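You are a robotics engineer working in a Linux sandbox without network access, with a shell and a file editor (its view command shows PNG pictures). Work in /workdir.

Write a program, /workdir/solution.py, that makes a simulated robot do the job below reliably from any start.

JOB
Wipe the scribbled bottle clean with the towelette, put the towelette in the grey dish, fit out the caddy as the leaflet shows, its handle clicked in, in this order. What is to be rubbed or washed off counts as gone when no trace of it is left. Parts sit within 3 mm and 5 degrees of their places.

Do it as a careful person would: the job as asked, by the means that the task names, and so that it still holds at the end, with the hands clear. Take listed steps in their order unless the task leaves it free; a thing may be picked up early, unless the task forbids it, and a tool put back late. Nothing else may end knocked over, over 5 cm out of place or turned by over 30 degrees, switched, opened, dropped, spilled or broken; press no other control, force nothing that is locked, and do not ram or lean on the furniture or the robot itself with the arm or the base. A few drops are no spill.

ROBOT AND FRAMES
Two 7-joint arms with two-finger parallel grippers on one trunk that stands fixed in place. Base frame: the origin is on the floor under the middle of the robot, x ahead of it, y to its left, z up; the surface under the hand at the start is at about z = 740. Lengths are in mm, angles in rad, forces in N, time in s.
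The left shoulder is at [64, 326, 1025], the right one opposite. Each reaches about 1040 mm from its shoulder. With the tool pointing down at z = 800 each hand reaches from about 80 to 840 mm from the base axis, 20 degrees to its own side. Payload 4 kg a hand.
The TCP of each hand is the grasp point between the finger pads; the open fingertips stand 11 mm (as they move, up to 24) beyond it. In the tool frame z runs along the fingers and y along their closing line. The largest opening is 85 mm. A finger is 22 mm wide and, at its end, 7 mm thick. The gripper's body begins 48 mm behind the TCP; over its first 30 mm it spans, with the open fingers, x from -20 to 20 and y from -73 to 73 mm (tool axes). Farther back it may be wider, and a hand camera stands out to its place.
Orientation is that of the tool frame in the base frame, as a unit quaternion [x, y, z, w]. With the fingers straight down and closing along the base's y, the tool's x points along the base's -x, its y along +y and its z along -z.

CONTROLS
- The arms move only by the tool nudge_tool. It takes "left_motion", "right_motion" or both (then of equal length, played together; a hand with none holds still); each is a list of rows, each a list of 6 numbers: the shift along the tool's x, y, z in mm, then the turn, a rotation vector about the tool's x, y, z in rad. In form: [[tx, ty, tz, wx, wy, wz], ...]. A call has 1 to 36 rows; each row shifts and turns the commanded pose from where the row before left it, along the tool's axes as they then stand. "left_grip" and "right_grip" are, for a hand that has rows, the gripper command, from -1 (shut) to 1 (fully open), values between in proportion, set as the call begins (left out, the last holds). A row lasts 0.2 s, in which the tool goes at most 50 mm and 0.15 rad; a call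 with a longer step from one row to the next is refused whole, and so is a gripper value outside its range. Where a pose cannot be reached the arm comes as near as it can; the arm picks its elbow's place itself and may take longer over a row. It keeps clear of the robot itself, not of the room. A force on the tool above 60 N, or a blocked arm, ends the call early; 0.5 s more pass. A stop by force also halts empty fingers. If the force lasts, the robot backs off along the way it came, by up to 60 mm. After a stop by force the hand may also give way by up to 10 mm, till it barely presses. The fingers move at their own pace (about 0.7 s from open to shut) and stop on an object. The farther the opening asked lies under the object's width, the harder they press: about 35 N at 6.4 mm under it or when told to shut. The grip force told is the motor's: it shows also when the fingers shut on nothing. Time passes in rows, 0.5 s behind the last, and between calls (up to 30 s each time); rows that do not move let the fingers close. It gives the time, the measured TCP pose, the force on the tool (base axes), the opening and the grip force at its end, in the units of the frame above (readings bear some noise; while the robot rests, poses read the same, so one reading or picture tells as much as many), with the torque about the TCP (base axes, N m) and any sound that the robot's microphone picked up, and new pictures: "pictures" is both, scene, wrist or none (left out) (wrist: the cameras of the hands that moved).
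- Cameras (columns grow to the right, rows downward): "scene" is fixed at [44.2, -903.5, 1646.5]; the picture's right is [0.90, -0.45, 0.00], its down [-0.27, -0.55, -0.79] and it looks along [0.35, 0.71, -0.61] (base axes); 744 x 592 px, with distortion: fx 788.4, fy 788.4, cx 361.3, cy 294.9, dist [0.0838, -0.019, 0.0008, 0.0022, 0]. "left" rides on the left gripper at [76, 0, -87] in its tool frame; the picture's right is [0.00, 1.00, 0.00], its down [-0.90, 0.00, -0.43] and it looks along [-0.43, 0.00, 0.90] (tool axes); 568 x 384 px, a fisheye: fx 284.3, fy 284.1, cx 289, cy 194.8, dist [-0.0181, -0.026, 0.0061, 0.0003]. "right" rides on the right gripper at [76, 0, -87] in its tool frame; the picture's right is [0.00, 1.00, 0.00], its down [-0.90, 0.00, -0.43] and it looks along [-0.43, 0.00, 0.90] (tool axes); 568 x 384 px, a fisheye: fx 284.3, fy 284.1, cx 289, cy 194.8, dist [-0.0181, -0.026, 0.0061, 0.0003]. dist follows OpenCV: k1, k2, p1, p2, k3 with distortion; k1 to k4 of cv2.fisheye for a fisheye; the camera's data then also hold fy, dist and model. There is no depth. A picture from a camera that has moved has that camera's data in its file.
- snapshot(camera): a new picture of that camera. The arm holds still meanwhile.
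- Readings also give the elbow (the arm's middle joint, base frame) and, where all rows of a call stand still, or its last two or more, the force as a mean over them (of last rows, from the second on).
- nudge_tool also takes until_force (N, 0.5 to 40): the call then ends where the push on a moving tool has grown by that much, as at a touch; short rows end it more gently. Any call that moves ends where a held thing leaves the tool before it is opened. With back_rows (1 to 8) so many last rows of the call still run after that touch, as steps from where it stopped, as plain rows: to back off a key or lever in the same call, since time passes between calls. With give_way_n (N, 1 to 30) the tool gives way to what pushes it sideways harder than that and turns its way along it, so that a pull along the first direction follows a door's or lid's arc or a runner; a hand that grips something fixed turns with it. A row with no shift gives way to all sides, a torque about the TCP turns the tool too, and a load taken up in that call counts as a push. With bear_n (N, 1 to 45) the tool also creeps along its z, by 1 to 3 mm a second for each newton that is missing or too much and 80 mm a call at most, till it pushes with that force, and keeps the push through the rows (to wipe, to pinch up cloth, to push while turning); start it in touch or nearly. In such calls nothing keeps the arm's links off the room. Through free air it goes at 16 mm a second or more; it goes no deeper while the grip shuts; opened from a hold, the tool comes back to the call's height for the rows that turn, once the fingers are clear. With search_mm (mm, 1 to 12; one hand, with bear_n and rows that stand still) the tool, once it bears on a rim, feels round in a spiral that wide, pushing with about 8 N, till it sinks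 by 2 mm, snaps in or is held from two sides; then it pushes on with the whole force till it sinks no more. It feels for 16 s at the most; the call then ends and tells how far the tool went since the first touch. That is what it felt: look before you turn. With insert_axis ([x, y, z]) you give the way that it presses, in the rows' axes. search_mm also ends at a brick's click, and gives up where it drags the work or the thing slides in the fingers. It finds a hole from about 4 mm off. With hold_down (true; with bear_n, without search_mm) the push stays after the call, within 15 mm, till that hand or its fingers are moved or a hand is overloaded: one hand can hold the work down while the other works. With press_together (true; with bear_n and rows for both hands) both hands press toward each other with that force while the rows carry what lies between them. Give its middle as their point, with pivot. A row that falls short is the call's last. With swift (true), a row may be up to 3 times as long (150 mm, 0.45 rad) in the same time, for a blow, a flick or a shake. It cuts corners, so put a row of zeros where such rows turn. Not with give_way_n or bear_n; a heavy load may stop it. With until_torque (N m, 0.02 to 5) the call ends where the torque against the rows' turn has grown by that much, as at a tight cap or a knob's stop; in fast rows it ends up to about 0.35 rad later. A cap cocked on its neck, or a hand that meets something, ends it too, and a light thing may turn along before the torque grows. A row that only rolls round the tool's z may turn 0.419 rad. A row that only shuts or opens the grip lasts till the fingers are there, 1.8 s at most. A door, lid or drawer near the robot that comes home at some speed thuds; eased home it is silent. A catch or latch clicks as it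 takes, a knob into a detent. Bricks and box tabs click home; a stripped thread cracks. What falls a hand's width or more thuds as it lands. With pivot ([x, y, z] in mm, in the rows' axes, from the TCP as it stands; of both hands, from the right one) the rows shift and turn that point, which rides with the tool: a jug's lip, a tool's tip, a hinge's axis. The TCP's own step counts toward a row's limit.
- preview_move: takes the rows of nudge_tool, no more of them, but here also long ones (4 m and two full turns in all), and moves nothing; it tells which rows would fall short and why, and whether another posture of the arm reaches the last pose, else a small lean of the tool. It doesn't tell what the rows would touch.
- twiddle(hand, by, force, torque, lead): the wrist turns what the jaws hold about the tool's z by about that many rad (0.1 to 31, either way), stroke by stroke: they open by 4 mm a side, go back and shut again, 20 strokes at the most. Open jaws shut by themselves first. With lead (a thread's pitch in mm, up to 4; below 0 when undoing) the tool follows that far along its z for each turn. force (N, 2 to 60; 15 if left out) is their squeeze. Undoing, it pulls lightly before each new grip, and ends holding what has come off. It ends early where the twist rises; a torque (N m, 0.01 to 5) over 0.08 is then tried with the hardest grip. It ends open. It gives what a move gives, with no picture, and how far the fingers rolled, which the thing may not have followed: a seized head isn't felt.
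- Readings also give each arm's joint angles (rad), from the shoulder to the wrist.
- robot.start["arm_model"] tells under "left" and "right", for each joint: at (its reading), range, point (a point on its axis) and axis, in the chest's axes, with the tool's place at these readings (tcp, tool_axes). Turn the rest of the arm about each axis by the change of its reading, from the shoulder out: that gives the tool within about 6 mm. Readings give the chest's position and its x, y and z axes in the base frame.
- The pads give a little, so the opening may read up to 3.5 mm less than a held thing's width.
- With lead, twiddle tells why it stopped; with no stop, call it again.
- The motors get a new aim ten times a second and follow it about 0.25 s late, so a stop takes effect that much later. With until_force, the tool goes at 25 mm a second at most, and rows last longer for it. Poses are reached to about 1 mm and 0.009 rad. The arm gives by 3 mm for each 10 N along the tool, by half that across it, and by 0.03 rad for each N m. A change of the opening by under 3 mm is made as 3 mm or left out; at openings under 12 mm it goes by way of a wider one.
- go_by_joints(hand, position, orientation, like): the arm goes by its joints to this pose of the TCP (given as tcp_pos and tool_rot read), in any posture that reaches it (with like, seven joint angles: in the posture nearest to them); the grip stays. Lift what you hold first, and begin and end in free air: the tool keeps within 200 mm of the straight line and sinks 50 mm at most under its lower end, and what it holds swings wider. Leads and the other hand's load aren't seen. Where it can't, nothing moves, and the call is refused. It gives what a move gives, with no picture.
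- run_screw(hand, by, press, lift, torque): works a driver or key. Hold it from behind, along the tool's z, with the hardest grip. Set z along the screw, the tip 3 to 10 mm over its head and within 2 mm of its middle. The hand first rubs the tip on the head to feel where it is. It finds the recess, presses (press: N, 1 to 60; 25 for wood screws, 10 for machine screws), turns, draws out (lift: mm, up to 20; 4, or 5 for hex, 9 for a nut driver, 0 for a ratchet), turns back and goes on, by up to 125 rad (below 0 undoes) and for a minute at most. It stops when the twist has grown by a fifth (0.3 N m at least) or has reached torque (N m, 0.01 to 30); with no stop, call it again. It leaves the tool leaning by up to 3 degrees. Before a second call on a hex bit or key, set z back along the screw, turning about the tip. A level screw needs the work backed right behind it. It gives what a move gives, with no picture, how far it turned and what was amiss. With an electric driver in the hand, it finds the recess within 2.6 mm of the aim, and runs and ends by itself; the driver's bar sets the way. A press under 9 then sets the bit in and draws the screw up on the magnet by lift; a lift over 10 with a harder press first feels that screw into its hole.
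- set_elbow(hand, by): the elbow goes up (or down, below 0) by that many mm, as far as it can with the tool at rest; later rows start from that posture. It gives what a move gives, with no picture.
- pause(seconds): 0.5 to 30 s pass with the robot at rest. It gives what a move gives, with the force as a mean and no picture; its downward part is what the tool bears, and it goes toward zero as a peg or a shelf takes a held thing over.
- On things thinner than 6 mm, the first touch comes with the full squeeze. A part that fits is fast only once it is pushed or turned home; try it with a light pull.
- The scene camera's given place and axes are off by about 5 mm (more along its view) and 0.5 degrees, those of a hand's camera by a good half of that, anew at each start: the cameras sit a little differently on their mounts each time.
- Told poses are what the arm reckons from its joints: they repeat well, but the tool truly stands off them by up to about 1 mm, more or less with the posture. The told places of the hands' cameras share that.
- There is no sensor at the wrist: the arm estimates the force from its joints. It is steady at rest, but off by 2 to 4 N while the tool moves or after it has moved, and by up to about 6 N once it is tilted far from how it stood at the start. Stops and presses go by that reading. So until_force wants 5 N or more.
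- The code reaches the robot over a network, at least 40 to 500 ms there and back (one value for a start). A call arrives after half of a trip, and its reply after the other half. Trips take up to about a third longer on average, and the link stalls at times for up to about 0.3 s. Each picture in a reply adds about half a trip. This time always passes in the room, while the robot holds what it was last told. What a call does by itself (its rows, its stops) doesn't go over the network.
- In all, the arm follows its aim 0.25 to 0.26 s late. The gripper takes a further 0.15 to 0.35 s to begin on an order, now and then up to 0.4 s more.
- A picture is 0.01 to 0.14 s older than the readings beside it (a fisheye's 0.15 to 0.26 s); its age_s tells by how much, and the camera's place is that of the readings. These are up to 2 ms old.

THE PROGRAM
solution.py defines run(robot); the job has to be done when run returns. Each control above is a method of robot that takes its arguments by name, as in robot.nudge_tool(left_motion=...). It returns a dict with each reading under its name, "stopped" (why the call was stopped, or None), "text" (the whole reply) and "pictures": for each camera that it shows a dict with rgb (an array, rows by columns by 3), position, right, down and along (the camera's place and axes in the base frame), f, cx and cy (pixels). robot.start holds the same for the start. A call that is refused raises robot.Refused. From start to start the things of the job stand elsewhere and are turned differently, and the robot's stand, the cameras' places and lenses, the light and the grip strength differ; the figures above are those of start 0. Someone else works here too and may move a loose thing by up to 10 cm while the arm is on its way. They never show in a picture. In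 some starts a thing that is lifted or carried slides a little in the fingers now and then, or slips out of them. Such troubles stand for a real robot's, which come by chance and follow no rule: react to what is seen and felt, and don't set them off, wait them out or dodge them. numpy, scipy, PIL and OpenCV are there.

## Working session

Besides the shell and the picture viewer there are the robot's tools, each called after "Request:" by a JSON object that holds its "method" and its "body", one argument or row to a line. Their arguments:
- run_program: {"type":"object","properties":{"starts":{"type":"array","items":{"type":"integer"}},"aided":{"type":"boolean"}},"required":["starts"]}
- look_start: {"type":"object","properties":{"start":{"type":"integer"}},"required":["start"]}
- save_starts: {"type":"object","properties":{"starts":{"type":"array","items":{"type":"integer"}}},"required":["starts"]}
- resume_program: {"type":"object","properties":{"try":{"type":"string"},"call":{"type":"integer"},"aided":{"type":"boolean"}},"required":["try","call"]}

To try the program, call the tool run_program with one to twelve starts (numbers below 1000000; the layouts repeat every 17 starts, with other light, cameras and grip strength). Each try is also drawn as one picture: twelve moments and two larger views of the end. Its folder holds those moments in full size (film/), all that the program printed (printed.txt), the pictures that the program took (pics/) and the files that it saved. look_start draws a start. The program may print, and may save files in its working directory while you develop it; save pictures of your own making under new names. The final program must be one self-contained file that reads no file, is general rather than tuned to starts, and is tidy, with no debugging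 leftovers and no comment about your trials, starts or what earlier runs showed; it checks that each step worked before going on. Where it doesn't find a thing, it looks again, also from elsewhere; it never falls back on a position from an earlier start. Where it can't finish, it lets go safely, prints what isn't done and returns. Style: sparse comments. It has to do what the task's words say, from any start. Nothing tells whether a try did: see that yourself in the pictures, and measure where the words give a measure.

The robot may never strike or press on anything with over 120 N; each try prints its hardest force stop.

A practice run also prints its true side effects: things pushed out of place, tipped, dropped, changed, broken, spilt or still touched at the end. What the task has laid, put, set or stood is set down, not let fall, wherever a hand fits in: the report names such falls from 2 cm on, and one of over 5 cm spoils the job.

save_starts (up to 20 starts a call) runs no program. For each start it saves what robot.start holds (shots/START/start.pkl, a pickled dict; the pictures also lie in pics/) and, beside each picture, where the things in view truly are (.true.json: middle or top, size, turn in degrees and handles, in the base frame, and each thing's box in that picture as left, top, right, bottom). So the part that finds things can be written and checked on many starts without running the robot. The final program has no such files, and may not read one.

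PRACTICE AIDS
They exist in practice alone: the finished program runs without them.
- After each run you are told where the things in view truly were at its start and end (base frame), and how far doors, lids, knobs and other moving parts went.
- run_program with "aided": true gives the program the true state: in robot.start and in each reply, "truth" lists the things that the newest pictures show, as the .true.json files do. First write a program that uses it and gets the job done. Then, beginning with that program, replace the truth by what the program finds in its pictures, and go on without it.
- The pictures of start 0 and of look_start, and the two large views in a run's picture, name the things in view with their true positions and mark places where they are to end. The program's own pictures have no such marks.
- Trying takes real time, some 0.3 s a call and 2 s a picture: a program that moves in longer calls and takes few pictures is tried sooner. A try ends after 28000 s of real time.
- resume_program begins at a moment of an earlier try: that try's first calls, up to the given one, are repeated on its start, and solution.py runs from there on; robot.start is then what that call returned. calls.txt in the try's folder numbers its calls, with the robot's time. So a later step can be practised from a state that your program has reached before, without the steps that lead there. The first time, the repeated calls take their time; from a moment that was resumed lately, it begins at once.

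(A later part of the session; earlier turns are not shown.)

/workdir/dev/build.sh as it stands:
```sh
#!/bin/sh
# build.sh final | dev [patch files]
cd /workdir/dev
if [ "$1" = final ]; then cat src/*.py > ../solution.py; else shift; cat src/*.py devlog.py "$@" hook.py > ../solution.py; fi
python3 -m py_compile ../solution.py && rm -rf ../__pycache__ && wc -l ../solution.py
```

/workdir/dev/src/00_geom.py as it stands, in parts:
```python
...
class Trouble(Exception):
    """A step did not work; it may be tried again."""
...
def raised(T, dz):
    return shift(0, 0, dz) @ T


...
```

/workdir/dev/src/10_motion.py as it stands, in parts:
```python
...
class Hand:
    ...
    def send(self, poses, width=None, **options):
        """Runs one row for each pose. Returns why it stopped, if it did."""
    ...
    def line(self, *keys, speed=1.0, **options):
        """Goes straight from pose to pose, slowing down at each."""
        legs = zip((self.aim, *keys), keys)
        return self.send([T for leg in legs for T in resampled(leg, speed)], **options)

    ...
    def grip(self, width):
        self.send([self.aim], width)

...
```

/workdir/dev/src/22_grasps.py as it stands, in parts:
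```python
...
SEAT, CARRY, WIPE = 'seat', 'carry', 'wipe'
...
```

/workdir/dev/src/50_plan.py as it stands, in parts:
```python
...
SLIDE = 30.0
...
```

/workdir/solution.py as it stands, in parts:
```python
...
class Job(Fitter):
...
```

```bash
cd /workdir/dev && cat devlog.py hook.py onlywipe.py inject.py; grep -n "astray\|wary" src/*.py; cat src/22_grasps.py
```

```text
# ---- development tracing (never in the final file)
_DEPTH = [0]
def _truth(job):
    out = getattr(job, '_truth', {}); job._truth = out; k = 0
    names = {'scribbled bottle':'conditioner bottle','hair oil bottle':'hair oil','bath foam bottle':'bath foam','hand cream tube':'hand cream','deodorant stick':'deodorant','talc shaker':'talc','carrying handle':'handle','toiletry caddy':'caddy','grey dish':'dish','divider stand':'stand'}
    seen = {}
    for t in job.reply.get('truth', []):
        if 'centre' in t: seen.setdefault(names.get(t['name'], t['name']), []).append(t)
    return seen
def _err(job, thing):
    if thing.pose is None: return 'none'
    c = thing.centre; s = f'{c.round()} y{math.degrees(yaw_of(thing.pose)):.0f} t{math.degrees(tilt_of(thing.pose)):.0f}'
    ts = _truth(job).get('short divider' if 'short' in thing.name else thing.name)
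    if ts:
        t = min(ts, key=lambda t: np.linalg.norm(c-t['centre']))
        s += f" ERR {(c-t['centre']).round(1)} {wrap(math.degrees(yaw_of(thing.pose))-t.get('yaw',0), 360 if 'oil' in thing.name else 180):.1f} t{t.get('tilt')}"
    return s
def _short(a):
    if isinstance(a, Thing): return a.name
    if isinstance(a, Hand): return a.side
    if isinstance(a, Grasp): return f'<{a.role} c{a.cost:.1f} w{a.width:.0f}>'
    if isinstance(a, np.ndarray): return f'{a[:3,3].round()}' if a.shape == (4, 4) else 'arr'
    if isinstance(a, (tuple, list)): return '(' + ' '.join(_short(x) for x in a[:5]) + ')' if len(a) < 6 else 'list'
    if isinstance(a, View): return f'view{a.number}'
    if isinstance(a, float): return f'{a:.2f}'
    return str(a)[:20]
def _p(*a): print(' '.join(' '.join(map(str, a)).split()).replace('[ ', '[').replace('. ', ' ').replace('.]', ']').join((' '*(len(a[0])-len(a[0].lstrip())), '')))
def _trace(name, after=None, enter=True):
    f = getattr(Job, name); static = isinstance(next(c.__dict__[name] for c in Job.__mro__ if name in c.__dict__), staticmethod)
    def g(job, *a, **k):
        head = f"{' '*_DEPTH[0]}[{len(job.robot.log)}] {name} {' '.join(_short(x) for x in a if isinstance(x, (Thing, Hand, Grasp)))}"
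        if enter: print(head)
        _snap(job, name+' '+' '.join(x.name for x in a if isinstance(x, Thing)))
        _DEPTH[0] += 1; note = job.robot.note; job.robot.note = name+' '+' '.join(x.name for x in a if isinstance(x, Thing))
        try:
            r = f(*a, **k) if static else f(job, *a, **k)
        except Exception as e:
            if not enter: print(head, 'RAISED', e)
            raise
        finally:
            _DEPTH[0] -= 1; job.robot.note = note
        if after or not enter: (print if name == 'survey' else _p)(head if not enter else '  '*_DEPTH[0]+'=', '->', after(job, r, *a) if after else _short(r))
        return r
    setattr(Job, name, g)
for _n in ('take', 'set_down', 'pass_on', 'seat', 'seat_handle', 'press_handle', 'recover', 'unload', 'take_towelette', 'drop_towelette', 'rub', 'let_go'): _trace(_n)
_trace('marked', lambda j, r, *a: r and (len(r[0]), len(r[1])), False); _trace('dislodge')
for _n in ('plan', 'lower', 'towelette_in_dish', 'inspect', 'review'): _trace(_n, enter=False)
_trace('survey', lambda j, r: '\n    '+'\n    '.join(t.name+' '+_err(j, t) for t in j.things))
_trace('track', lambda j, r, t, *a: _err(j, t)+(' misfit %.1f %.1f' % (j.misfit(t)[0], math.degrees(j.misfit(t)[1])) if t in j.places and j.over_caddy(t) else ''), False)
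_trace('side_view'); _trace('check_grasp', lambda j, r, h, *a: _err(j, h.load)+f' slid {(inverse(h.grasp) @ h.hold.pose)[:3,3].round(1)} {np.degrees(rotvec(inverse(h.grasp) @ h.hold.pose)).round(1)}', False)
_trace('locate', lambda j, r, t: _err(j, t)+(' LOOSE' if t.play is LOOSE else ''))
_trace('hunt', lambda j, r, *a: f'{_short(r[0])} {r[2]}', False)
_trace('read_label', lambda j, r, t: _err(j, t))
_trace('find_scribble', lambda j, r: _err(j, j.scribbled))
_trace('doubt', lambda j, r, *a: '', False)
for _n in ('close_on', 'close_gently'): _trace(_n, lambda j, r, h, g: f'{h.opening} {h.reading("finger_force")} {h.force}', False)
def _snap(job, label):
    name = lambda t: t and t.name
    plays = {id(v): k for k, v in globals().items() if k in ('STANDING', 'IN_SLOT', 'IN_CADDY', 'IN_HAND', 'LOOSE')}
    job.robot.snaps.append((len(job.robot.log), label, dict(
        things={t.name: (t.pose, t.since, plays.get(id(t.play)), t.doubted, t.front_known) for t in job.things},
        hands={h.side: (h.aim, name(h.load), h.grasp, h.hold and dict(h.hold.__dict__), h.pinch, h.busy) for h in job.hands},
        cams={s: (c.correction, c.gain) for s, c in job.cameras.items()}, views=[v.number for v in job.views], count=job.count,
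        waiting=[t.name for t in job.waiting], fitted=[t.name for t in job.fitted], walls=list(job.walls), table=job.table_sides,
        places={t.name: p for t, p in job.places.items()})))
_add_view = Job.add_view
def _av(job, camera, picture, tcp, balls):
    v = _add_view(job, camera, picture, tcp, balls)
    job.robot.shots[v.number] = (len(job.robot.log)-1, [s for s, c in job.cameras.items() if c is camera][0], tcp, balls, v.gain)
    _snap(job, f'view {v.number}'); return v
Job.add_view = _av
for _n in ('peek', 'tour'):
    def _w(f, n):
        def g(job, *a, **k):
            _snap(job, n); return f(job, *a, **k)
        return g
    setattr(Job, _n, _w(getattr(Job, _n), _n))
_travel = Hand.travel
def _tv(hand, goal, *a, **k):
    try:
        return _travel(hand, goal, *a, **k)
    except NoWay as e:
        _snap(hand.cell, 'noway'); hand.cell.robot.snaps[-1][2]['goal'] = (hand.side, goal); print('   NOWAY', len(hand.cell.robot.log), e, hand.at[:3, 3].round(), goal[:3, 3].round()); raise
Hand.travel = _tv

# ---- development logging
import pickle as _pickle, time as _time, traceback as _tb
_LIMIT = globals().get('_LIMIT', [750])
class _Logged:
    def __init__(s, robot):
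        s._r = robot; s.Refused = robot.Refused; s.start = robot.start; s.log = []; s.note = ''; s.snaps = []; s.shots = {}
        s._add('start', {}, robot.start)
    def _add(s, name, kw, r):
        d = {k: v for k, v in r.items() if k not in ('pictures',)}
        d['pictures'] = {c: {k: v for k, v in p.items() if k != 'rgb'} for c, p in r.get('pictures', {}).items()}
        s.log.append((name, kw, d, s.note))
    def __getattr__(s, name):
        f = getattr(s._r, name)
        def g(**kw):
            if len(s.log) > _LIMIT[0]: raise SystemError('dev call limit')
            r = f(**kw); s._add(name, kw, r)
            if len(s.log) % 100 == 0: s.save()
            return r
        return g
    def save(s):
        _pickle.dump(s.log, open('log.pkl', 'wb')); _pickle.dump((s.snaps, s.shots), open('snaps.pkl', 'wb'))
_run = run
def run(robot):
    r = _Logged(robot)
    np.set_printoptions(suppress=True, precision=2, linewidth=200)
    import sys, io
    out = sys.stdout; sys.stdout = open('out.txt', 'w', buffering=1); t0 = _time.time()
    try:
        _run(r)
    except Exception:
        _tb.print_exc(file=sys.stdout)
    finally:
        r.save(); sys.stdout.close(); sys.stdout = out
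        print('real', round(_time.time() - t0), 'cpu', round(_time.process_time()), ''.join(open('out.txt').readlines()[-2:])[-300:])
Job.fit_out = lambda job: True
_LIMIT = [220]

# ---- practice only: the hand opens in mid-carry, to exercise the recovery code
_LIMIT = [700]
_follow = Hand.follow
def _drop_follow(hand, way, width=None):
    job, t = hand.cell, hand.load
    if not hasattr(job, '_todo'):
        job._rng = np.random.default_rng(int(job.robot.start['pictures']['left']['rgb'].sum()))
        job._todo = _CHOOSE(job, job._rng)
    if t in job._todo and gap(way[0][0], way[-1][-1])[0] > 120:
        job._todo.remove(t)
        poses = [T for leg in way for T in resampled(leg)]
        k = max(int(len(poses) * job._rng.uniform(0.05, 1.0)), 2)
        opening = hand.opening
        hand.send(poses[:k - 1]); hand.send(poses[k - 1:k + 2], min(opening + 14, 85)); hand.send([hand.aim] * 4); hand.grip(0.0)
        raise Trouble(f'TEST DROP {t.name} at {hand.at[:3, 3].round()}')
    return _follow(hand, way, width)
Hand.follow = _drop_follow
def _CHOOSE(job, rng):
    return [job.handle, job.dividers[rng.choice([0, 0, 1, 2])], job.bottles[rng.integers(6)]]
src/10_motion.py:96:        self.astray = False
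src/10_motion.py:97:        self.wary = False
src/40_cell.py:262:    def check_grasp(self, hand, wary=False):
src/40_cell.py:265:        if thing in self.bottles and not wary and self.hangs_still(hand):
src/40_cell.py:281:        hand.astray = pixels > 300 and not self.borne_out(sights, pose, 0.25)
src/40_cell.py:282:        if hand.astray:
src/55_handling.py:51:                giver.astray, giver.wary = giver.wary, True
src/55_handling.py:55:        hand.wary, hand.firm, thing.leeway = thing is self.tube, hand.opening - 7, 0.0
src/55_handling.py:114:            self.check_grasp(hand, hand.wary or hand.slid)
src/55_handling.py:115:            hand.wary = False
src/55_handling.py:139:            hand.wary = True
src/55_handling.py:212:            if hand.load is not None and (hand.astray or hand.load is self.stuck):
src/55_handling.py:276:        hand.astray = False
src/60_wiping.py:128:            self.regrasp = self.right.wary = True
src/60_wiping.py:142:            hand.wary = True
src/70_fitting.py:64:        """What is in a hand or astray in the caddy comes first."""
src/70_fitting.py:171:            hand.wary = True
src/80_main.py:27:                    hand.astray |= troubles == 6 and hand.load in self.order


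# ---------------------------------------------------------------- grasps

SEAT, CARRY, WIPE = 'seat', 'carry', 'wipe'


class Grasp:
    """A tool pose in a thing's frame, with the thing's width between the pads and the job that it is fit for."""

    def __init__(self, thing, pose, cost, role=SEAT, spare=14.0):
        self.pose, self.cost, self.role = pose, cost, role
        cloud = carry(inverse(pose), np.vstack([thing.edge_points + s * thing.edge_runs for s in (-0.3, 0, 0.3)]))
        self.width = 30.0
        for _ in range(2):
            tip = tip_reach(self.width)
            pinched = cloud[(np.abs(cloud - (0, 0, tip - 18.5)) < (11, 60, 18.5)).all(1)]
            self.width = min(2 * np.abs(pinched[:, 1]).max(initial=0), 80.0)
        self.opening = min(self.width + spare, FULL_OPENING)
        swept = cloud[(np.abs(cloud[:, 0]) < 25) & (np.abs(cloud[:, 1]) < self.opening / 2 + 15)]
        self.run_in = float(np.clip(tip - swept[:, 2].min(initial=0) + 30, 65, 95))
        self.sound = 2 < self.width < (43 if thing.soft else 78)
        self.failures = 0
        for opening, back in ((self.width, 0), (self.opening, 0), (self.opening, 20), (self.opening, 40)):
            balls = hand_balls(opening)
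            balls = balls[balls[:, 2] < tip - (42 if opening == self.width else -9)]
            gaps = KDTree(cloud).query(balls[:, :3] - (0, 0, back))[0] - balls[:, 3]
            self.sound = self.sound and gaps.min() > 0.5


def from_above(z, spin, pitch, roll=0.0, x=0.0):
    return shift(x, 0, z) @ turn(roll, 0, 0) @ turn(0, 0, spin) @ turn(0, pitch, 0) @ DOWN


def bottle_grasps(thing, height, cap=None):
    """From above or aslant at the given height of the TCP, from the side for a lying bottle, and by the cap."""
    spins = np.arange(0, 2 * math.pi, math.pi / (8 if thing.round else 2))
    pitches = np.array([0, 0.2, -0.2, 0.4, -0.4, 0.6, -0.6, 0.8, -0.8])
    for spin in spins:
        across = 0.0 if thing.round else 0.7 * abs(math.sin(spin))
        for pitch in pitches:
            yield Grasp(thing, from_above(height - 12 * abs(math.sin(pitch)), spin, pitch), across + abs(pitch))
        wide, thick = thing.half[:2] if across > 0.3 else thing.half[1::-1]
        for pitch, share in ((0.8, 1.4), (1.0, 1.4), (1.3, 1.4), (1.57, 1.4), (0.75, 0.8), (1.0, 0.85), (1.3, 1),
                             (1.57, 1), (1.9, 1), (2.2, 1), (1.2, 1.88), (1.57, 1.84), (1.57, 0.4), (1.9, 0.4)):
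            at_end = abs(share - 1) > 0.5
            beyond = tip_reach(20 if at_end else 2 * wide)
            beyond += (11 * abs(math.cos(pitch)) - min(thick, 20) + 4) / math.sin(pitch)
            for side in (1, -1):
                pose = from_above(share * thing.half[2], spin, side * pitch) @ shift(0, 0, -max(beyond, 0))
                yield Grasp(thing, pose, across + pitch + 2 * at_end, CARRY, 10 if at_end else 14)
    for spin in np.arange(0, 2 * math.pi, math.pi / 6) if cap else ():
        for pitch in pitches:
            z = cap + 25.5 * math.cos(pitch) + 11 * abs(math.sin(pitch))
            yield Grasp(thing, from_above(z, spin, pitch), 0.8 + 1.3 * abs(pitch))


def wiping_grasps(thing):
    """Across the width of the shoulders, with the hand's camera over the front."""
    for lean in (0.26, 0.42, 0.1):
        pose = from_above(98, math.pi / 2, 0, lean)
        yield Grasp(thing, pose, 0.5 + 3 * abs(lean - 0.26), WIPE)


def divider_grasps(thing):
    """By the edges of the tab, by the faces, and across the plate when it lies flat."""
    length = thing.half[0]
    for side in (1, -1):
        for pitch in (0, 0.15, -0.15, 0.3, -0.3, 0.45, -0.45, 0.6, -0.6):
            pose = from_above(59.5, side * math.pi / 2, pitch) @ shift(0, 0, -tip_reach(39))
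            yield Grasp(thing, pose, abs(pitch))
        spin = (1 - side) * math.pi / 2
        for pitch in (0, 0.35, -0.35):
            yield Grasp(thing, from_above(74, spin, pitch), 1 + abs(pitch))
        for x in (length - 20, 20 - length):
            for z, pitch in ((56, 0), (44, math.copysign(0.8, x)), (28, math.copysign(1.57, x)), (0, math.pi)):
                yield Grasp(thing, from_above(z, spin, pitch, x=x), 2, CARRY)
        for x in sorted({0, 56, -56, length - 14, 14 - length}):
            for roll in (math.pi / 2, -math.pi / 2):
                for depth in (1.0, 8.0):
                    pose = from_above(28 if x else 38, spin, 0, x=x)
                    pose = turned_in_place(pose, (roll, 0, 0)) @ shift(0, 0, depth - tip_reach(56 if x else 76))
                    yield Grasp(thing, pose, 1.5 + abs(x) / 200 - depth / 20, CARRY, 10)


def handle_grasps(thing):
    """Round the sleeve from any side, by the bar next to it, and by a leg when it lies flat."""
    for spin in (0, math.pi):
        for roll in (0, 0.2, -0.2, 0.4, -0.4, 0.6, -0.6):
            for pitch in (0, 0.25, -0.25):
                pose = from_above(130, spin, pitch, roll) @ shift(0, 0, -8)
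                yield Grasp(thing, pose, abs(roll) + 1.5 * abs(pitch), spare=18)
        for roll in (1.0, -1.0, 1.3, -1.3, 1.57, -1.57, 1.9, -1.9):
            for x in (0, 38, -38, 68, -68):
                for depth in (7.5, 15):
                    pose = from_above(130, spin, 0, roll, x) @ shift(0, 0, depth - tip_reach(18))
                    yield Grasp(thing, pose, 1.5 + abs(x) / 100 - depth / 30, CARRY)
        for x, z, side, pitch in itertools.product((124.5, -124.5), (45, 80), (1, -1), (0, 0.45, -0.45)):
            pose = shift(x, 0, z) @ turn(side * math.pi / 2, 0, 0) @ from_above(0, spin + math.pi / 2, pitch)
            yield Grasp(thing, pose @ shift(0, 0, 5.5 - 10 * abs(pitch) - tip_reach(12)), 3 + abs(pitch), CARRY)


def grasps_of(thing):
    tops = {'conditioner bottle': (108, 108.5), 'hair oil': (107, 106.5), 'bath foam': (119,), 'hand cream': (114,),
            'deodorant': (105,), 'talc': (104,)}
    if thing.name in tops:
        grasps = list(bottle_grasps(thing, *tops[thing.name]))
        grasps += wiping_grasps(thing) if thing.name == 'conditioner bottle' else []
    else:
        grasps = handle_grasps(thing) if thing.name == 'handle' else divider_grasps(thing)
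    return [grasp for grasp in grasps if grasp.sound]
```

```bash
cd /workdir/dev && sed -n 235,300p src/40_cell.py; ls ../runs | tail -15; cat ../runs/026_start180/printed.txt; grep -n "class Trouble\|class NoWay\|class GiveUp" -A2 src/*.py
```

```text
        poses = self.adjust(fits, (5, 4, 3, 2, 2), views)
        self.set_caddy(poses[0], self.caddy.since)
        for thing, pose in zip(things, poses):
            thing.pose = pose
        for view in views:
            view.correction = np.eye(4)

    def hangs_still(self, hand):
        """Whether the hand's own picture shows both ends of its load where they were."""
        thing = hand.load
        points, ways, off, weight = self.sights(thing, self.views[-1:])[0].measure(thing.pose, 5)
        ends = np.abs(unit(ways) @ hand.at[:3, 1]) < 0.6
        far = np.linalg.norm(points - hand.at[:3, 3], axis=1) > 50
        hits = (weight > 0) & (np.abs(off) < 3.5)
        return all(hits[ends & part].mean() > 0.45 for part in (far, ~far) if (ends & part).sum() > 3) and hits.any()

    def side_view(self, hand):
        """The other hand's camera looks at the load from beside the fingers, if it can."""
        thing, busy = hand.load, hand.busy
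        way = hand.at[:3, 1] * np.sign(hand.at[:2, 1] @ (hand.other.rest - hand.at)[:2, 3])
        points = carry(thing.pose, thing.middle * np.array([(1, 1, 0.1), (1, 1, 0.6), (1, 1, 1.1)]))
        hand.busy = True
        with contextlib.suppress(NoWay):
            self.peek(points, 210, (0.25, 0.5, 0.8), math.atan2(way[1], way[0]), ignore=(thing,))
            hand.other.park()
        hand.busy = busy

    def check_grasp(self, hand, wary=False):
        """Measures how the load sits in the fingers; it may have slid down or tipped about the pads."""
        thing, tool = hand.load, hand.at
        if thing in self.bottles and not wary and self.hangs_still(hand):
            return
        if thing in self.bottles:
            self.side_view(hand)
        sights = self.sights(thing, self.views_of(thing, 4))
        pads = tool @ shift(0, 0, tip_reach(hand.opening) - 14) @ turn(0, math.atan2(-tool[2, 0], -tool[2, 2]), 0)
        steps = np.array([(0, 0, slide, 0, tip, 0) for tip in np.arange(-12, 13) * 0.04
                          for slide in np.arange(-10, 52, 2.0)])
        poses = pads @ twist(steps) @ inverse(pads) @ thing.pose
        pixels = self.agreement(sights, thing.pose)[1]
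        scores = self.score(sights, poses) / max(pixels, 1) - np.abs(steps) @ (0, 0, 0.002, 0, 0.3, 0)
        starts = thing.pose, poses[np.where(steps[:, 4] == 0, scores, -np.inf).argmax()], poses[scores.argmax()]
        play = SWINGING if thing in self.bottles and len(sights) == 1 else IN_HAND
        fits = [self.adjust([(sights, pose, pads, play)], (6, 4, 3, 2))[0] for pose in starts]
        merits = [(self.outline_share(sights, pose) or 0) + self.agreement(sights, pose)[0] / 2 for pose in fits]
        pose = fits[np.argmax(np.add(merits, (0.08, 0.03, 0)))]
        hand.astray = pixels > 300 and not self.borne_out(sights, pose, 0.25)
        if hand.astray:
            raise Trouble(f'the {thing.name} hangs awry in the fingers')
        change = inverse(pads) @ pose @ inverse(thing.pose) @ pads
        fine = thing in self.dividers or thing is self.handle and len({sight.view.camera for sight in sights}) > 1
        if not fine and np.linalg.norm(rotvec(change)) < 0.04 and abs(change[0, 3]) < 2.5:
            pose = shift(pads[:3, 2] * change[2, 3]) @ thing.pose
        if thing in self.dividers and hand.hold.role == CARRY:
            pose = self.tab_checked(sights, pose)
        thing.pose, hand.grasp = pose, inverse(pose) @ tool

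    def clear_doubts(self):
        for _ in range(3):
            for thing in self.things:
                if thing.doubted:
                    self.locate(thing)

    def locate(self, thing):
        """Finds a thing that has fallen or was moved, looking from more and more places."""
        last, thing.pose = thing.pose, None
025_start171
025_start172
025_start173
026_start174
026_start175
026_start176
026_start177
026_start178
026_start179
026_start180
026_start181
026_start182
026_start183
026_start184
026_start185
Trying again: the right hand was stopped: stopped in row 12 (right hand): the held thing left the tool; the commanded pose is now the measured one
Trying again: something is in the way of the bottle
Trying again: something is in the way of the bottle
Trying again: something is in the way of the bottle
Trying again: something is in the way of the bottle
Trying again: something is in the way of the bottle
Trying again: something is in the way of the bottle
Trying again: something is in the way of the bottle
Trying again: something is in the way of the bottle
Trying again: something is in the way of the bottle
Not done: wiping the bottle; putting the bottle down; putting the towelette in the dish; fitting out the caddy (it did not work after many tries).
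The hands are not clear yet: the right hand was stopped: stopped in row 5 (right hand): the held thing left the tool; the commanded pose is now the measured one
src/00_geom.py:20:class Trouble(Exception):
src/00_geom.py-21-    """A step did not work; it may be tried again."""
src/00_geom.py-22-
--
src/00_geom.py:24:class NoWay(Trouble):
src/00_geom.py-25-    """There is no free way for an arm."""
src/00_geom.py-26-
--
src/00_geom.py:28:class GiveUp(Exception):
src/00_geom.py-29-    """The job cannot be finished."""
src/00_geom.py-30-
```

```bash
cd /workdir/dev && cat src/50_plan.py
```

```text
# ---------------------------------------------------------------- planning

NUDGE_LIFT, TABLE_LIFT, SLOT_LIFT, LOOSE_LIFT, CADDY_LIFT = 3.0, 14.0, 30.0, 50.0, 82.0
SLIDE = 30.0
RELAY_COST = 3.0


def run_in(tool, length, count=6):
    return np.array([tool @ shift(0, 0, -d) for d in np.linspace(0, length, count)])


class Berth:
    """A pose of a thing, and what it costs each hand (rows) to hold it there by each grasp (columns).

    The costs go by reach at first; the room round a grasp is looked at only when that grasp is about to win.
    """

    def __init__(self, cell, thing, grasps, pose, lift, extra=0.0, leeway=0.0):
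        self.cell, self.thing, self.grasps, self.pose, self.lift = cell, thing, grasps, pose, lift
        self.leeway = leeway
        self.tools = pose @ np.array([grasp.pose for grasp in grasps])
        backs = self.tools.copy()
        backs[:, :3, 3] -= self.tools[:, :3, 2] * [[grasp.run_in] for grasp in grasps]
        slack = np.array([np.min([hand.slack(T) for T in (self.tools, backs, raised(self.tools, lift))], 0)
                          for hand in cell.hands])
        lean = np.arccos(np.clip(-self.tools[:, 2, 2], -1, 1))
        own = np.array([grasp.cost for grasp in grasps])
        self.cost = np.where(slack > 0.02, 5 * np.maximum(0.25 - slack, 0) + 0.2 * lean + own / 2, np.inf) + extra
        self.cost[[hand.load not in (None, thing) for hand in cell.hands]] = np.inf
        self.checked = np.zeros(self.cost.shape, bool)
        for i, hand in enumerate(cell.hands):
            if hand.load is thing:
                yaws = hand.unwound([state_of(hand.aim), state_of(self.tools[-1])])[:, 3]
                self.cost[i, -1] += 0.12 * abs(yaws[1] - yaws[0])

    def room(self, hand, grasp, absent=()):
        tool = self.pose @ grasp.pose
        rise = np.array([raised(tool, dz) for dz in np.linspace(0, self.lift, 4)])
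        return min(hand.room(poses, opening, ignore=(self.thing, *absent), apart=None).min()
                   for poses, opening in ((run_in(tool, grasp.run_in), grasp.opening), (rise, grasp.width)))

    def check(self, i, j):
        """Adds the cost of tight room; tells whether it was known already."""
        if self.checked[i, j]:
            return True
        hand, grasp = self.cell.hands[i], self.grasps[j]
        room = self.room(hand, grasp)
        free = room > 0.4 - self.leeway
        if free and hand.load is self.thing and grasp.pose is hand.grasp:
            free = hand.route(hand.aim, raised(self.tools[j], self.lift), hand.opening, hand.load, hand.grasp, None)
        self.cost[i, j] += 0.2 * max(7 - room, 0) if free else np.inf
        self.checked[i, j] = True
        return False

    def best(self, i, count):
        """The cheapest grasps of one hand."""
        while True:
            order = [j for j in np.argsort(self.cost[i])[:count] if np.isfinite(self.cost[i, j])]
            if all([self.check(i, j) for j in order]):
                return order


def link(source, targets, thorough=True):
    """The cheapest carry from a berth to one of the targets: (cost, hand's index, grasp's index, target)."""
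    while True:
        totals = source.cost + np.array([target.cost for target in targets])
        k, i, j = np.unravel_index(totals.argmin(), totals.shape)
        if not thorough or not np.isfinite(totals[k, i, j]) or source.check(i, j) and targets[k].check(i, j):
            return totals[k, i, j], i, j, targets[k]


def cheapest(options, price):
    """The option of least price, and that price. price(option, thorough) is a lower bound unless it is thorough."""
    bounds = [price(option, False) for option in options]
    best = np.inf, None
    for tried, k in enumerate(np.argsort(bounds)):
        if bounds[k] >= best[0] or tried > 12 and best[1] is not None:
            break
        best = min(best, (price(options[k], True), options[k]), key=lambda pair: pair[0])
    return best


class Planner(Cell):
    """Chooses hands, grasps and places to put things down between two grasps."""

    def lift_of(self, thing):
        if thing in self.waiting:
            return SLOT_LIFT
        if self.over_caddy(thing):
            return NUDGE_LIFT if self.nearly_placed(thing) else CADDY_LIFT
        return LOOSE_LIFT if thing.play is LOOSE else TABLE_LIFT

    def source(self, thing):
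        """The berth that a thing is in; for a thing in hand, the grasp as measured is its last column."""
        hand = self.holder(thing)
        if hand is None:
            failures = np.array([grasp.failures for grasp in thing.grasps])
            return Berth(self, thing, thing.grasps, thing.pose, self.lift_of(thing), 1.2 * failures, thing.leeway)
        held = copy.copy(hand.hold)
        held.pose = hand.grasp
        source = Berth(self, thing, [*thing.grasps, held], thing.pose, 0.0, np.inf)
        source.cost[self.hands.index(hand), -1] = 0.0
        source.checked[:] = True
        return source

    def targets(self, source, goals, lift, role):
        extra = np.array([1.2 * grasp.failures if grasp.role == role else np.inf for grasp in source.grasps])
        return [Berth(self, source.thing, source.grasps, pose, lift, extra + cost) for pose, cost in goals]

    def spoilt(self, points):
        """The extra cost of places on the table near to those where something went wrong."""
        away = np.linalg.norm(points[:, None, :2] - np.reshape(self.failed_spots, (-1, 2)), axis=-1)
        return np.maximum(1.5 - away / 70, 0).sum(1)

    def free_spots(self, thing, count=14, spacing=75, least=45, ignore=()):
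        """Open places on the table, each with a cost, the best first."""
        spots = np.stack(np.meshgrid(np.arange(300, 760, 20), np.arange(-420, 421, 20), TABLE + 3), -1).reshape(-1, 3)
        room = np.minimum(self.distance(spots, np.zeros(len(spots)), (thing, *ignore), 0.0),
                          self.inside_table(spots) - 30)
        cost = np.maximum(120 - room, 0) / 50 + np.linalg.norm(spots[:, :2] - (440, 0), axis=1) / 500
        cost += np.where(room < least, np.inf, self.spoilt(spots))
        chosen = []
        while len(chosen) < count and np.isfinite(cost.min()):
            chosen.append((spots[cost.argmin(), :2], cost.min()))
            cost[np.linalg.norm(spots[:, :2] - chosen[-1][0], axis=1) < spacing] = np.inf
        return chosen

    def relays(self, source, rests):
        """Berths on the open table."""
        thing, berths = source.thing, []
        for spot, cost in self.free_spots(thing):
            cost += np.linalg.norm(spot - thing.centre[:2]) / 700 + 0.3 * self.random.random()
            for pose in np.concatenate([self.resting([spot], rest, thing.middle, 8) for rest in rests]):
                points = carry(pose, thing.balls[:, :3])
                free = self.distance(points, thing.balls[:, 3], (thing,), 0.0).min()
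                if free > 15 and self.inside_table(points).min() > 30:
                    berths.append(Berth(self, thing, source.grasps, pose, TABLE_LIFT + SLIDE, cost / 2))
        return berths

    def plan(self, thing, goals, lift, role):
        """The next move toward one of the goals, each a pose and a cost.

        A move is (kind, hand, grasp, pose of the thing, the other hand's grasp).
        """
        source = self.source(thing)
        goals = self.targets(source, goals, lift, role)
        upright_rest = thing in self.bottles

        def move(kind, carried):
            _, i, j, berth = carried
            return kind, self.hands[i], source.grasps[j], berth.pose, None

        direct = link(source, goals)
        if direct[0] < (np.inf if lift == NUDGE_LIFT else RELAY_COST):
            return move('goal', direct)
        if upright_rest:
            cost, relay = cheapest(self.relays(source, thing.rests[:1]), lambda berth, thorough:
                                   link(source, [berth], thorough)[0] + link(berth, goals, thorough)[0])
            if cost + 1 < direct[0]:
                return move('rest', link(source, [relay]))
        if np.isfinite(direct[0]) and (upright_rest or direct[0] < 2 * RELAY_COST):
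            return move('goal', direct)
        handed = None if upright_rest else self.hand_over(source, goals)
        if handed:
            return handed
        if np.isfinite(direct[0]):
            return move('goal', direct)
        for rests in (thing.rests[:1], thing.rests[1:]):
            aside = self.aside(source, rests)
            if aside:
                return move('rest', aside)
        handed = self.hand_over(source, self.relays(source, thing.rests)[::5]) if self.holder(thing) else None
        if handed:
            return handed
        self.stuck = thing
        raise NoWay(f'there is no way to move the {thing.name}')

    def aside(self, source, rests):
        """A carry to an open place where the thing is easy to take again."""
        def price(berth, thorough):
            choices = np.minimum(np.isfinite(berth.cost).mean(1), 0.4).sum()
            return link(source, [berth], thorough)[0] + 6 * (0.8 - choices)

        berth = cheapest(self.relays(source, rests), price)[1] if rests else None
        return berth and link(source, [berth])

    def blocker(self, thing):
        """The neighbour that most keeps the fingers from a thing and can be put aside, or None."""
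        source, points = self.source(thing), carry(thing.pose, thing.balls[:, :3])
        near = [other for other in (*self.bottles, *self.slots)
                if other is not thing and not self.holder(other) and (other in self.bottles or other not in self.fitted)
                and other.distance(carry(inverse(other.pose), points)).min() < 130]
        choices = [(self.hands[i], source.grasps[j]) for i, j in np.argwhere(np.isfinite(source.cost))]
        choices = [choice for choice in choices if source.room(*choice, near) > -thing.leeway - 1]

        def room(*absent):
            return max((min(source.room(*choice, absent), 3) for choice in choices), default=0)

        gains = {other: room(other) - room() for other in near}
        for other in sorted(near, key=gains.get, reverse=True):
            if gains[other] > 2 and self.aside(self.source(other), other.rests[:1]):
                return other
        return None

    def pulls(self, thing):
        """Shifts along the table that bring a lying thing to more room or nearer, the best first."""
        points, radii = carry(thing.pose, thing.balls[:, :3]) + 3 * UP, np.maximum(thing.balls[:, 3], 4)
        least, options = np.minimum(self.distance(points, radii, (thing,), 0.0), 0) - 1.5, []
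        for way in map(heading, np.arange(24) * math.pi / 12 + yaw_of(thing.pose)):
            for pull in np.arange(7, 250, 7)[:, None] * way:
                free = self.distance(points + pull, radii, (thing,), 0.0)
                if (free < least).any() or self.inside_table(points + pull).min() < 30:
                    break
                spot = (thing.centre + pull)[:2]
                reach = min(np.linalg.norm(spot - hand.shoulder[:2]) for hand in self.hands)
                cost = 0.04 * np.linalg.norm(pull) + 0.03 * np.linalg.norm(spot - (480, 0)) + 0.3 * max(reach - 660, 0)
                cost += 4 * self.random.random() - np.minimum(free, 45).mean() - min(free.min(), 30) / 2
                if np.linalg.norm(pull) > 15:
                    options.append((cost, pull))
        return [pull for _, pull in sorted(options, key=lambda option: option[0])]

    def presses(self, thing):
        """Hands and tools with shut fingertips on top of a lying thing."""
        grips = [(0, 0, 130), (124.5, 0, 70), (-124.5, 0, 70)] if thing is self.handle else [thing.middle]
        grips += [(s * (thing.half[0] - 15), 0, z) for s in (1, -1) for z in (28, 12, 44) if thing in self.dividers]
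        for grip in carry(thing.pose, grips):
            above = carry(inverse(thing.pose), grip + 200 * UP)
            top = grip + (200 - min(box_hits(above, -thing.pose[2:3, :3], thing.boxes)[0], 200)) * UP
            for hand in self.hands:
                leans = [size * heading(hand.bearing(top) - math.pi / 2 + side)
                         for size, side in ((0, 0), (-0.25, 0), *itertools.product((0.3, 0.6, 0.9), (0, 0.8, -0.8)))]
                for lean, k in itertools.product(leans, range(8)):
                    tool = hanging(top, k * math.pi / 4, lean) @ shift(0, 0, -tip_reach(0))
                    tool[2, 3] += 9 * np.linalg.norm(tool[2, :2])
                    if hand.load is None and top[2] < TABLE + 65 and self.free_to_press(hand, tool, thing):
                        yield hand, tool

    @staticmethod
    def free_to_press(hand, tool, thing):
        poses = run_in(raised(tool, 8), 50, 2)
        return hand.slack(poses).min() > 0.03 and hand.room(poses, 0.0, ignore=(thing,), apart=None).min() > 3

    def dragging(self, thing):
        """A hand, its tool pressing on a lying thing, and the shift to drag it by; or None."""
        presses = list(self.presses(thing))
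        for pull in self.pulls(thing)[:60]:
            for hand, tool in presses:
                if all(self.free_to_press(hand, shift(t * pull) @ tool, thing) for t in (1, 0.5, 0.25, 0.75)):
                    return hand, tool, pull
        return None

    def hand_over(self, source, goals):
        """A move that passes the thing from one hand to the other, in the air."""
        options = []
        for i in (0, 1):
            takes = {k: goal.cost[1 - i, k] for goal in goals for k in goal.best(1 - i, 8)}
            options += [(source.cost[i, j] + cost, i, j, k) for j in source.best(i, 14) for k, cost in takes.items()]
        tries = 0
        for _, i, j, k in sorted(options):
            given, taken = source.grasps[j], source.grasps[k]
            if tries < 25 and self.fingers_apart(given, taken) > 3:
                tries += 1
                pose = self.meeting(source.thing, self.hands[i], given, taken)
                if pose is not None:
                    return 'pass', self.hands[i], given, pose, taken
        return None

    @staticmethod
    def fingers_apart(given, taken):
        """The least gap between two grippers while one comes in and the other goes."""
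        def balls(grasp, opening, length):
            shape = hand_balls(opening)
            poses = run_in(grasp.pose, length, 4 if length else 1)
            return carry(poses, shape[:, :3]).reshape(-1, 3), np.tile(shape[:, 3], len(poses))

        return min(ball_gaps(balls(a, a.width, 0), balls(b, b.opening, b.run_in)).min()
                   for a, b in ((given, taken), (taken, given)))

    def meeting(self, thing, giver, given, taken, count=4000):
        """A low pose in the air at which both hands reach the thing, or None."""
        taker, draw = giver.other, self.random
        between_tools = unit(given.pose[:3, 2] + taken.pose[:3, 2])
        level = Rotation.align_vectors([-UP], [between_tools])[0]
        turns = (Rotation.from_rotvec(draw.normal(size=(count, 3)) * (0.3, 0.3, 0))
                 * Rotation.from_rotvec(draw.uniform(-math.pi, math.pi, (count, 1)) * UP) * level)
        points = draw.uniform((350, -200, TABLE + 60), (620, 200, TABLE + 280), (count, 3))
        poses = stacked(turns, points - turns.apply(thing.middle))
        slack = np.min([hand.slack(poses @ grasp.pose @ shift(0, 0, -back))
                        for hand, grasp in ((giver, given), (taker, taken)) for back in (0, grasp.run_in)], 0)
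        cost = 6 * np.maximum(0.3 - slack, 0) + (points[:, 2] - TABLE) / 150 + np.abs(points[:, 0] - 480) / 300
        for pose in [poses[k] for k in np.argsort(cost) if slack[k] > 0.06][:80]:
            ways = [(hand, run_in(pose @ grasp.pose, grasp.run_in, 3), grasp.opening)
                    for hand, grasp in ((giver, given), (taker, taken))]
            if giver.room(ways[0][1][:1], given.width, thing, given.pose, apart=None)[0] < 25:
                continue
            if min(hand.room(*way, ignore=(thing,), apart=None).min() for hand, *way in ways) < 18:
                continue
            first, second = (hand.swept(*way) for hand, *way in ways)
            arm = first[1] > 35
            if ball_gaps((first[0][arm], first[1][arm]), second).min() > 25:
                return pose
        return None
```

```bash
cd /workdir/dev && ls ../runs/026_start180; sed -n 1,200p ../runs/026_start180/calls.txt | cut -c1-220 | sed -n 20,60p; grep -n "conditioner" -A6 src/20_things.py | head -40
```

```text
calls.txt
film
film.png
pics
printed.txt
solution.py
20 79.1 s nudge_tool
21 80.1 s nudge_tool
22 91.0 s nudge_tool
23 92.0 s nudge_tool
24 93.0 s nudge_tool
25 94.3 s nudge_tool
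26 96.1 s nudge_tool
27 97.7 s nudge_tool
28 99.5 s nudge_tool
29 106.6 s nudge_tool
30 108.6 s nudge_tool
31 114.5 s nudge_tool
32 115.5 s nudge_tool
33 116.8 s nudge_tool
34 121.0 s nudge_tool
35 122.9 s nudge_tool
36 123.9 s nudge_tool
37 132.2 s nudge_tool
38 138.2 s nudge_tool
39 141.8 s nudge_tool
40 143.4 s nudge_tool
41 153.9 s nudge_tool
42 154.9 s nudge_tool
43 156.3 s nudge_tool
44 157.6 s nudge_tool
45 159.2 s nudge_tool
46 167.4 s nudge_tool
47 168.6 s nudge_tool
48 170.2 s nudge_tool
49 171.2 s nudge_tool
50 172.6 s nudge_tool
51 174.1 s nudge_tool
52 175.8 s nudge_tool
53 178.2 s set_elbow
54 183.4 s nudge_tool
55 184.4 s nudge_tool
56 185.8 s nudge_tool
57 187.4 s nudge_tool
58 189.0 s nudge_tool
59 194.4 s nudge_tool
60 195.4 s nudge_tool
152:    conditioner = bottle('conditioner bottle', [column(27, 16, 0, 106, 11), column(14, 14, 106, 132)], [
153-        solid((0, 26, 15, PURPLE), (2, 27, 16, PURPLE), (95, 27, 16, PURPLE), (101, 25.8, 15.7, PURPLE),
154-              (105.5, 22.2, 15, PURPLE), (108, 16, 14, PURPLE), power=3.4),
155-        solid((108, 13.7, 13.7, DARK), (130, 13.7, 13.7, DARK), (132, 12.6, 12.6, DARK))])
156-    rings, colours = solid((0, 17.6, 17.6, GREEN), (2, 19, 19, GREEN), (39, 19, 19, GREEN), (73, 19, 19, GREEN),
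157-                           (98, 19, 19, GREEN), (103, 17, 17, GREEN), (106, 11.5, 11.5, CREAM),
158-                           (128, 11.5, 11.5, CREAM))
--
175:    return conditioner, oil, foam, tube, deodorant, talc
176-
177-
178-def make_divider(name, half):
179-    thin = (0.002, 0.1)
180-    thing = Thing(name, [column(half, 1.5, 0, 56, 0), column(19, 1.5, 56, 76, 0)],
181-                  [solid((0, half, 1.5, PALE), (56, half, 1.5, PALE), roundness=thin),
```

```bash
cd /workdir/dev && cat > slide.py <<'E'

# ---- practice only: the bottle is re-gripped by its cap, as after a slide
_take_s = Job.take
def _slip_take(job, hand, thing, grasp):
    _take_s(job, hand, thing, grasp)
    if grasp.role == WIPE and not getattr(job, '_slipped', False):
        job._slipped = True
        keep = hand.aim.copy()
        hand.line(raised(hand.aim, -20), speed=0.3, until_force=6)
        hand.grip(grasp.opening)
        up = 30 + int(job.robot.start['pictures']['left']['rgb'].sum()) % 9
        hand.line(raised(hand.aim, up), speed=0.3)
        hand.grip(0.0); hand.send([hand.aim] * 3)
        hand.line(raised(hand.aim, 14), speed=0.3)
        print('TEST SLIDE', up, hand.opening)
        raise Trouble('TEST SLIDE')
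Job.take = _slip_take
_LIMIT = [330]
E
./build.sh dev onlywipe.py slide.py
```

```text
3207 ../solution.py
```

Request:
{"method": "run_program", "body": {
  "starts": [180,162,171,175],
  "aided": true
}}

```text
start 180: the program ran to its end; ended at 291 s after 111 calls; force stops 0; side effects: none; picture: runs/027_start180/film.png
truly, at the start (base frame, mm): towelette middle [503.0, 19.0, 745.0], its own corners [[444.0, 92.0, 740.0], [437.0, -37.0, 741.0], [561.0, -49.0, 742.0], [569.0, 87.0, 740.0]], 92% lying open; scribbled bottle middle [511.0, -325.0, 806.0], turned -63.0 degrees; grey dish top [513.0, 290.0, 743.0], turned -90.0 degrees; toiletry caddy middle [666.0, -8.0, 775.0], turned -87.0 degrees; long divider middle [724.0, 336.0, 783.0], turned -95.0 degrees; short divider middle [645.0, 343.0, 783.0], turned -95.0 degrees; short divider middle [685.0, 339.0, 783.0], turned -95.0 degrees; bath foam bottle middle [811.0, -458.0, 803.0], turned 61.0 degrees; hair oil bottle middle [450.0, -198.0, 804.0], turned -71.0 degrees; talc shaker middle [817.0, -53.0, 797.0], turned -98.0 degrees; hand cream tube middle [782.0, -350.0, 800.0], turned 73.0 degrees; deodorant stick middle [823.0, -255.0, 796.0], turned -136.0 degrees; carrying handle middle [764.0, 332.0, 815.0], turned -95.0 degrees; grey dish middle [513.0, 290.0, 751.0], turned -90.0 degrees
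truly, at the end (base frame, mm): towelette middle [508.0, 287.0, 752.0], its own corners [[453.0, 338.0, 745.0], [475.0, 220.0, 744.0], [576.0, 246.0, 746.0], [546.0, 353.0, 754.0]], 57% lying open; scribbled bottle middle [582.0, -240.0, 806.0], turned 180.0 degrees; grey dish top [513.0, 290.0, 743.0], turned -90.0 degrees; toiletry caddy middle [666.0, -8.0, 775.0], turned -87.0 degrees; long divider middle [724.0, 336.0, 783.0], turned -95.0 degrees; short divider middle [645.0, 343.0, 783.0], turned -95.0 degrees; short divider middle [685.0, 339.0, 783.0], turned -95.0 degrees; bath foam bottle middle [811.0, -458.0, 803.0], turned 61.0 degrees; hair oil bottle middle [450.0, -198.0, 804.0], turned -71.0 degrees; talc shaker middle [817.0, -53.0, 797.0], turned -98.0 degrees; hand cream tube middle [782.0, -350.0, 800.0], turned 73.0 degrees; deodorant stick middle [823.0, -255.0, 796.0], turned -136.0 degrees; carrying handle middle [764.0, 332.0, 815.0], turned -95.0 degrees; grey dish middle [513.0, 290.0, 751.0], turned -90.0 degrees; corner cap middle [560.0, 682.0, 764.0], turned 90.0 degrees; rack post middle [618.0, 682.0, 795.0], turned 90.0 degrees
real 1581 cpu 25 [108] let_go 
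 [108] recover

start 162: the program ran to its end; ended at 299 s after 108 calls; force stops 0; side effects: none; picture: runs/027_start162/film.png
truly, at the start (base frame, mm): towelette middle [453.0, 69.0, 745.0], its own corners [[394.0, 142.0, 740.0], [387.0, 13.0, 741.0], [511.0, 1.0, 742.0], [519.0, 137.0, 740.0]], 92% lying open; scribbled bottle middle [675.0, -309.0, 806.0], turned 179.0 degrees; grey dish top [463.0, 340.0, 743.0], turned -90.0 degrees; toiletry caddy middle [636.0, 29.0, 775.0], turned 93.0 degrees; long divider middle [698.0, 377.0, 783.0], turned -68.0 degrees; short divider middle [624.0, 346.0, 783.0], turned -68.0 degrees; short divider middle [661.0, 361.0, 783.0], turned -68.0 degrees; bath foam bottle middle [425.0, -196.0, 803.0], turned 23.0 degrees; hair oil bottle middle [482.0, -271.0, 804.0], turned -177.0 degrees; talc shaker middle [615.0, -181.0, 797.0], turned 154.0 degrees; hand cream tube middle [752.0, -361.0, 800.0], turned -172.0 degrees; deodorant stick middle [504.0, -82.0, 796.0], turned 26.0 degrees; carrying handle middle [735.0, 392.0, 815.0], turned -68.0 degrees; corner cap middle [510.0, 732.0, 764.0], turned 90.0 degrees; rack post middle [568.0, 732.0, 795.0], turned 90.0 degrees; grey dish middle [463.0, 340.0, 751.0], turned -90.0 degrees
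truly, at the end (base frame, mm): towelette middle [478.0, 336.0, 752.0], its own corners [[532.0, 375.0, 757.0], [454.0, 380.0, 744.0], [480.0, 280.0, 747.0], [511.0, 325.0, 744.0]], 39% lying open; scribbled bottle middle [481.0, 18.0, 806.0], turned 180.0 degrees; grey dish top [463.0, 340.0, 743.0], turned -90.0 degrees; toiletry caddy middle [636.0, 29.0, 775.0], turned 93.0 degrees; long divider middle [698.0, 377.0, 783.0], turned -68.0 degrees; short divider middle [624.0, 346.0, 783.0], turned -68.0 degrees; short divider middle [661.0, 361.0, 783.0], turned -68.0 degrees; bath foam bottle middle [425.0, -196.0, 803.0], turned 23.0 degrees; hair oil bottle middle [482.0, -271.0, 804.0], turned -177.0 degrees; talc shaker middle [615.0, -181.0, 797.0], turned 154.0 degrees; hand cream tube middle [752.0, -361.0, 800.0], turned -172.0 degrees; deodorant stick middle [504.0, -82.0, 796.0], turned 26.0 degrees; carrying handle middle [735.0, 392.0, 815.0], turned -68.0 degrees; grey dish middle [463.0, 340.0, 751.0], turned -90.0 degrees; soap saucer middle [496.0, -680.0, 751.0], turned -86.0 degrees; rack post middle [568.0, 732.0, 795.0], turned 90.0 degrees
real 1730 cpu 30 [107] let_go 
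 [107] recover

start 171: the program ran to its end; ended at 335 s after 126 calls; force stops 0; side effects: none; picture: runs/027_start171/film.png
truly, at the start (base frame, mm): towelette middle [453.0, -31.0, 745.0], its own corners [[394.0, 42.0, 740.0], [387.0, -87.0, 741.0], [511.0, -99.0, 742.0], [519.0, 37.0, 740.0]], 92% lying open; scribbled bottle middle [683.0, -266.0, 806.0], turned -81.0 degrees; grey dish top [463.0, 240.0, 743.0], turned -90.0 degrees; toiletry caddy middle [632.0, -86.0, 775.0], turned 92.0 degrees; long divider middle [729.0, 291.0, 783.0], turned -87.0 degrees; short divider middle [649.0, 288.0, 783.0], turned -87.0 degrees; short divider middle [689.0, 289.0, 783.0], turned -87.0 degrees; bath foam bottle middle [481.0, -308.0, 803.0], turned 176.0 degrees; hair oil bottle middle [529.0, -436.0, 804.0], turned -5.0 degrees; talc shaker middle [568.0, -288.0, 797.0], turned -157.0 degrees; hand cream tube middle [755.0, -272.0, 800.0], turned -102.0 degrees; deodorant stick middle [598.0, -412.0, 796.0], turned -81.0 degrees; carrying handle middle [769.0, 293.0, 815.0], turned -87.0 degrees; rack post middle [568.0, 632.0, 795.0], turned 90.0 degrees; corner cap middle [510.0, 632.0, 764.0], turned 90.0 degrees; rack post middle [568.0, 684.0, 795.0], turned 90.0 degrees
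truly, at the end (base frame, mm): towelette middle [476.0, 241.0, 752.0], its own corners [[512.0, 312.0, 745.0], [442.0, 290.0, 745.0], [469.0, 199.0, 749.0], [532.0, 213.0, 744.0]], 58% lying open; scribbled bottle middle [478.0, -120.0, 806.0], turned 180.0 degrees; grey dish top [463.0, 240.0, 743.0], turned -90.0 degrees; toiletry caddy middle [632.0, -86.0, 775.0], turned 92.0 degrees; long divider middle [729.0, 291.0, 783.0], turned -87.0 degrees; short divider middle [649.0, 288.0, 783.0], turned -87.0 degrees; short divider middle [689.0, 289.0, 783.0], turned -87.0 degrees; bath foam bottle middle [481.0, -308.0, 803.0], turned 176.0 degrees; hair oil bottle middle [529.0, -436.0, 804.0], turned -5.0 degrees; talc shaker middle [568.0, -288.0, 797.0], turned -157.0 degrees; hand cream tube middle [755.0, -272.0, 800.0], turned -102.0 degrees; deodorant stick middle [598.0, -412.0, 796.0], turned -81.0 degrees; carrying handle middle [769.0, 293.0, 815.0], turned -87.0 degrees; rack post middle [568.0, 632.0, 795.0], turned 90.0 degrees; corner cap middle [510.0, 632.0, 764.0], turned 90.0 degrees; rack post middle [626.0, 632.0, 795.0], turned 90.0 degrees
real 1796 cpu 32 [123] let_go 
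 [123] recover

start 175: the program ran to its end; ended at 263 s after 104 calls; force stops 0; side effects: none; picture: runs/027_start175/film.png
truly, at the start (base frame, mm): towelette middle [403.0, 119.0, 745.0], its own corners [[344.0, 192.0, 740.0], [337.0, 63.0, 741.0], [461.0, 51.0, 742.0], [469.0, 187.0, 740.0]], 92% lying open; scribbled bottle middle [391.0, -4.0, 806.0], turned -172.0 degrees; grey dish top [413.0, 390.0, 743.0], turned -90.0 degrees; toiletry caddy middle [553.0, 110.0, 775.0], turned -88.0 degrees; long divider middle [675.0, 417.0, 783.0], turned -106.0 degrees; short divider middle [598.0, 439.0, 783.0], turned -106.0 degrees; short divider middle [636.0, 428.0, 783.0], turned -106.0 degrees; bath foam bottle middle [491.0, -353.0, 803.0], turned -165.0 degrees; hair oil bottle middle [595.0, -88.0, 804.0], turned -102.0 degrees; talc shaker middle [697.0, -87.0, 797.0], turned 7.0 degrees; hand cream tube middle [607.0, -268.0, 800.0], turned -154.0 degrees; deodorant stick middle [418.0, -182.0, 796.0], turned -137.0 degrees; carrying handle middle [713.0, 406.0, 815.0], turned -106.0 degrees; grey dish middle [413.0, 390.0, 751.0], turned -90.0 degrees; divider stand middle [656.0, 422.0, 752.0], turned -106.0 degrees
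truly, at the end (base frame, mm): towelette middle [414.0, 370.0, 754.0], its own corners [[371.0, 400.0, 763.0], [388.0, 337.0, 744.0], [471.0, 366.0, 749.0], [460.0, 427.0, 750.0]], 48% lying open; scribbled bottle middle [398.0, 22.0, 806.0], turned -135.0 degrees; grey dish top [413.0, 390.0, 743.0], turned -90.0 degrees; toiletry caddy middle [553.0, 110.0, 775.0], turned -88.0 degrees; long divider middle [675.0, 417.0, 783.0], turned -106.0 degrees; short divider middle [598.0, 439.0, 783.0], turned -106.0 degrees; short divider middle [636.0, 428.0, 783.0], turned -106.0 degrees; bath foam bottle middle [491.0, -353.0, 803.0], turned -165.0 degrees; hair oil bottle middle [595.0, -88.0, 804.0], turned -102.0 degrees; talc shaker middle [697.0, -87.0, 797.0], turned 7.0 degrees; hand cream tube middle [607.0, -268.0, 800.0], turned -154.0 degrees; deodorant stick middle [418.0, -182.0, 796.0], turned -137.0 degrees; carrying handle middle [713.0, 406.0, 815.0], turned -106.0 degrees; grey dish middle [413.0, 390.0, 751.0], turned -90.0 degrees; soap saucer middle [446.0, -630.0, 751.0], turned -86.0 degrees; orange miniature middle [587.0, -620.0, 779.0], turned -90.0 degrees
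real 1504 cpu 25 [101] let_go 
 [101] recover
```

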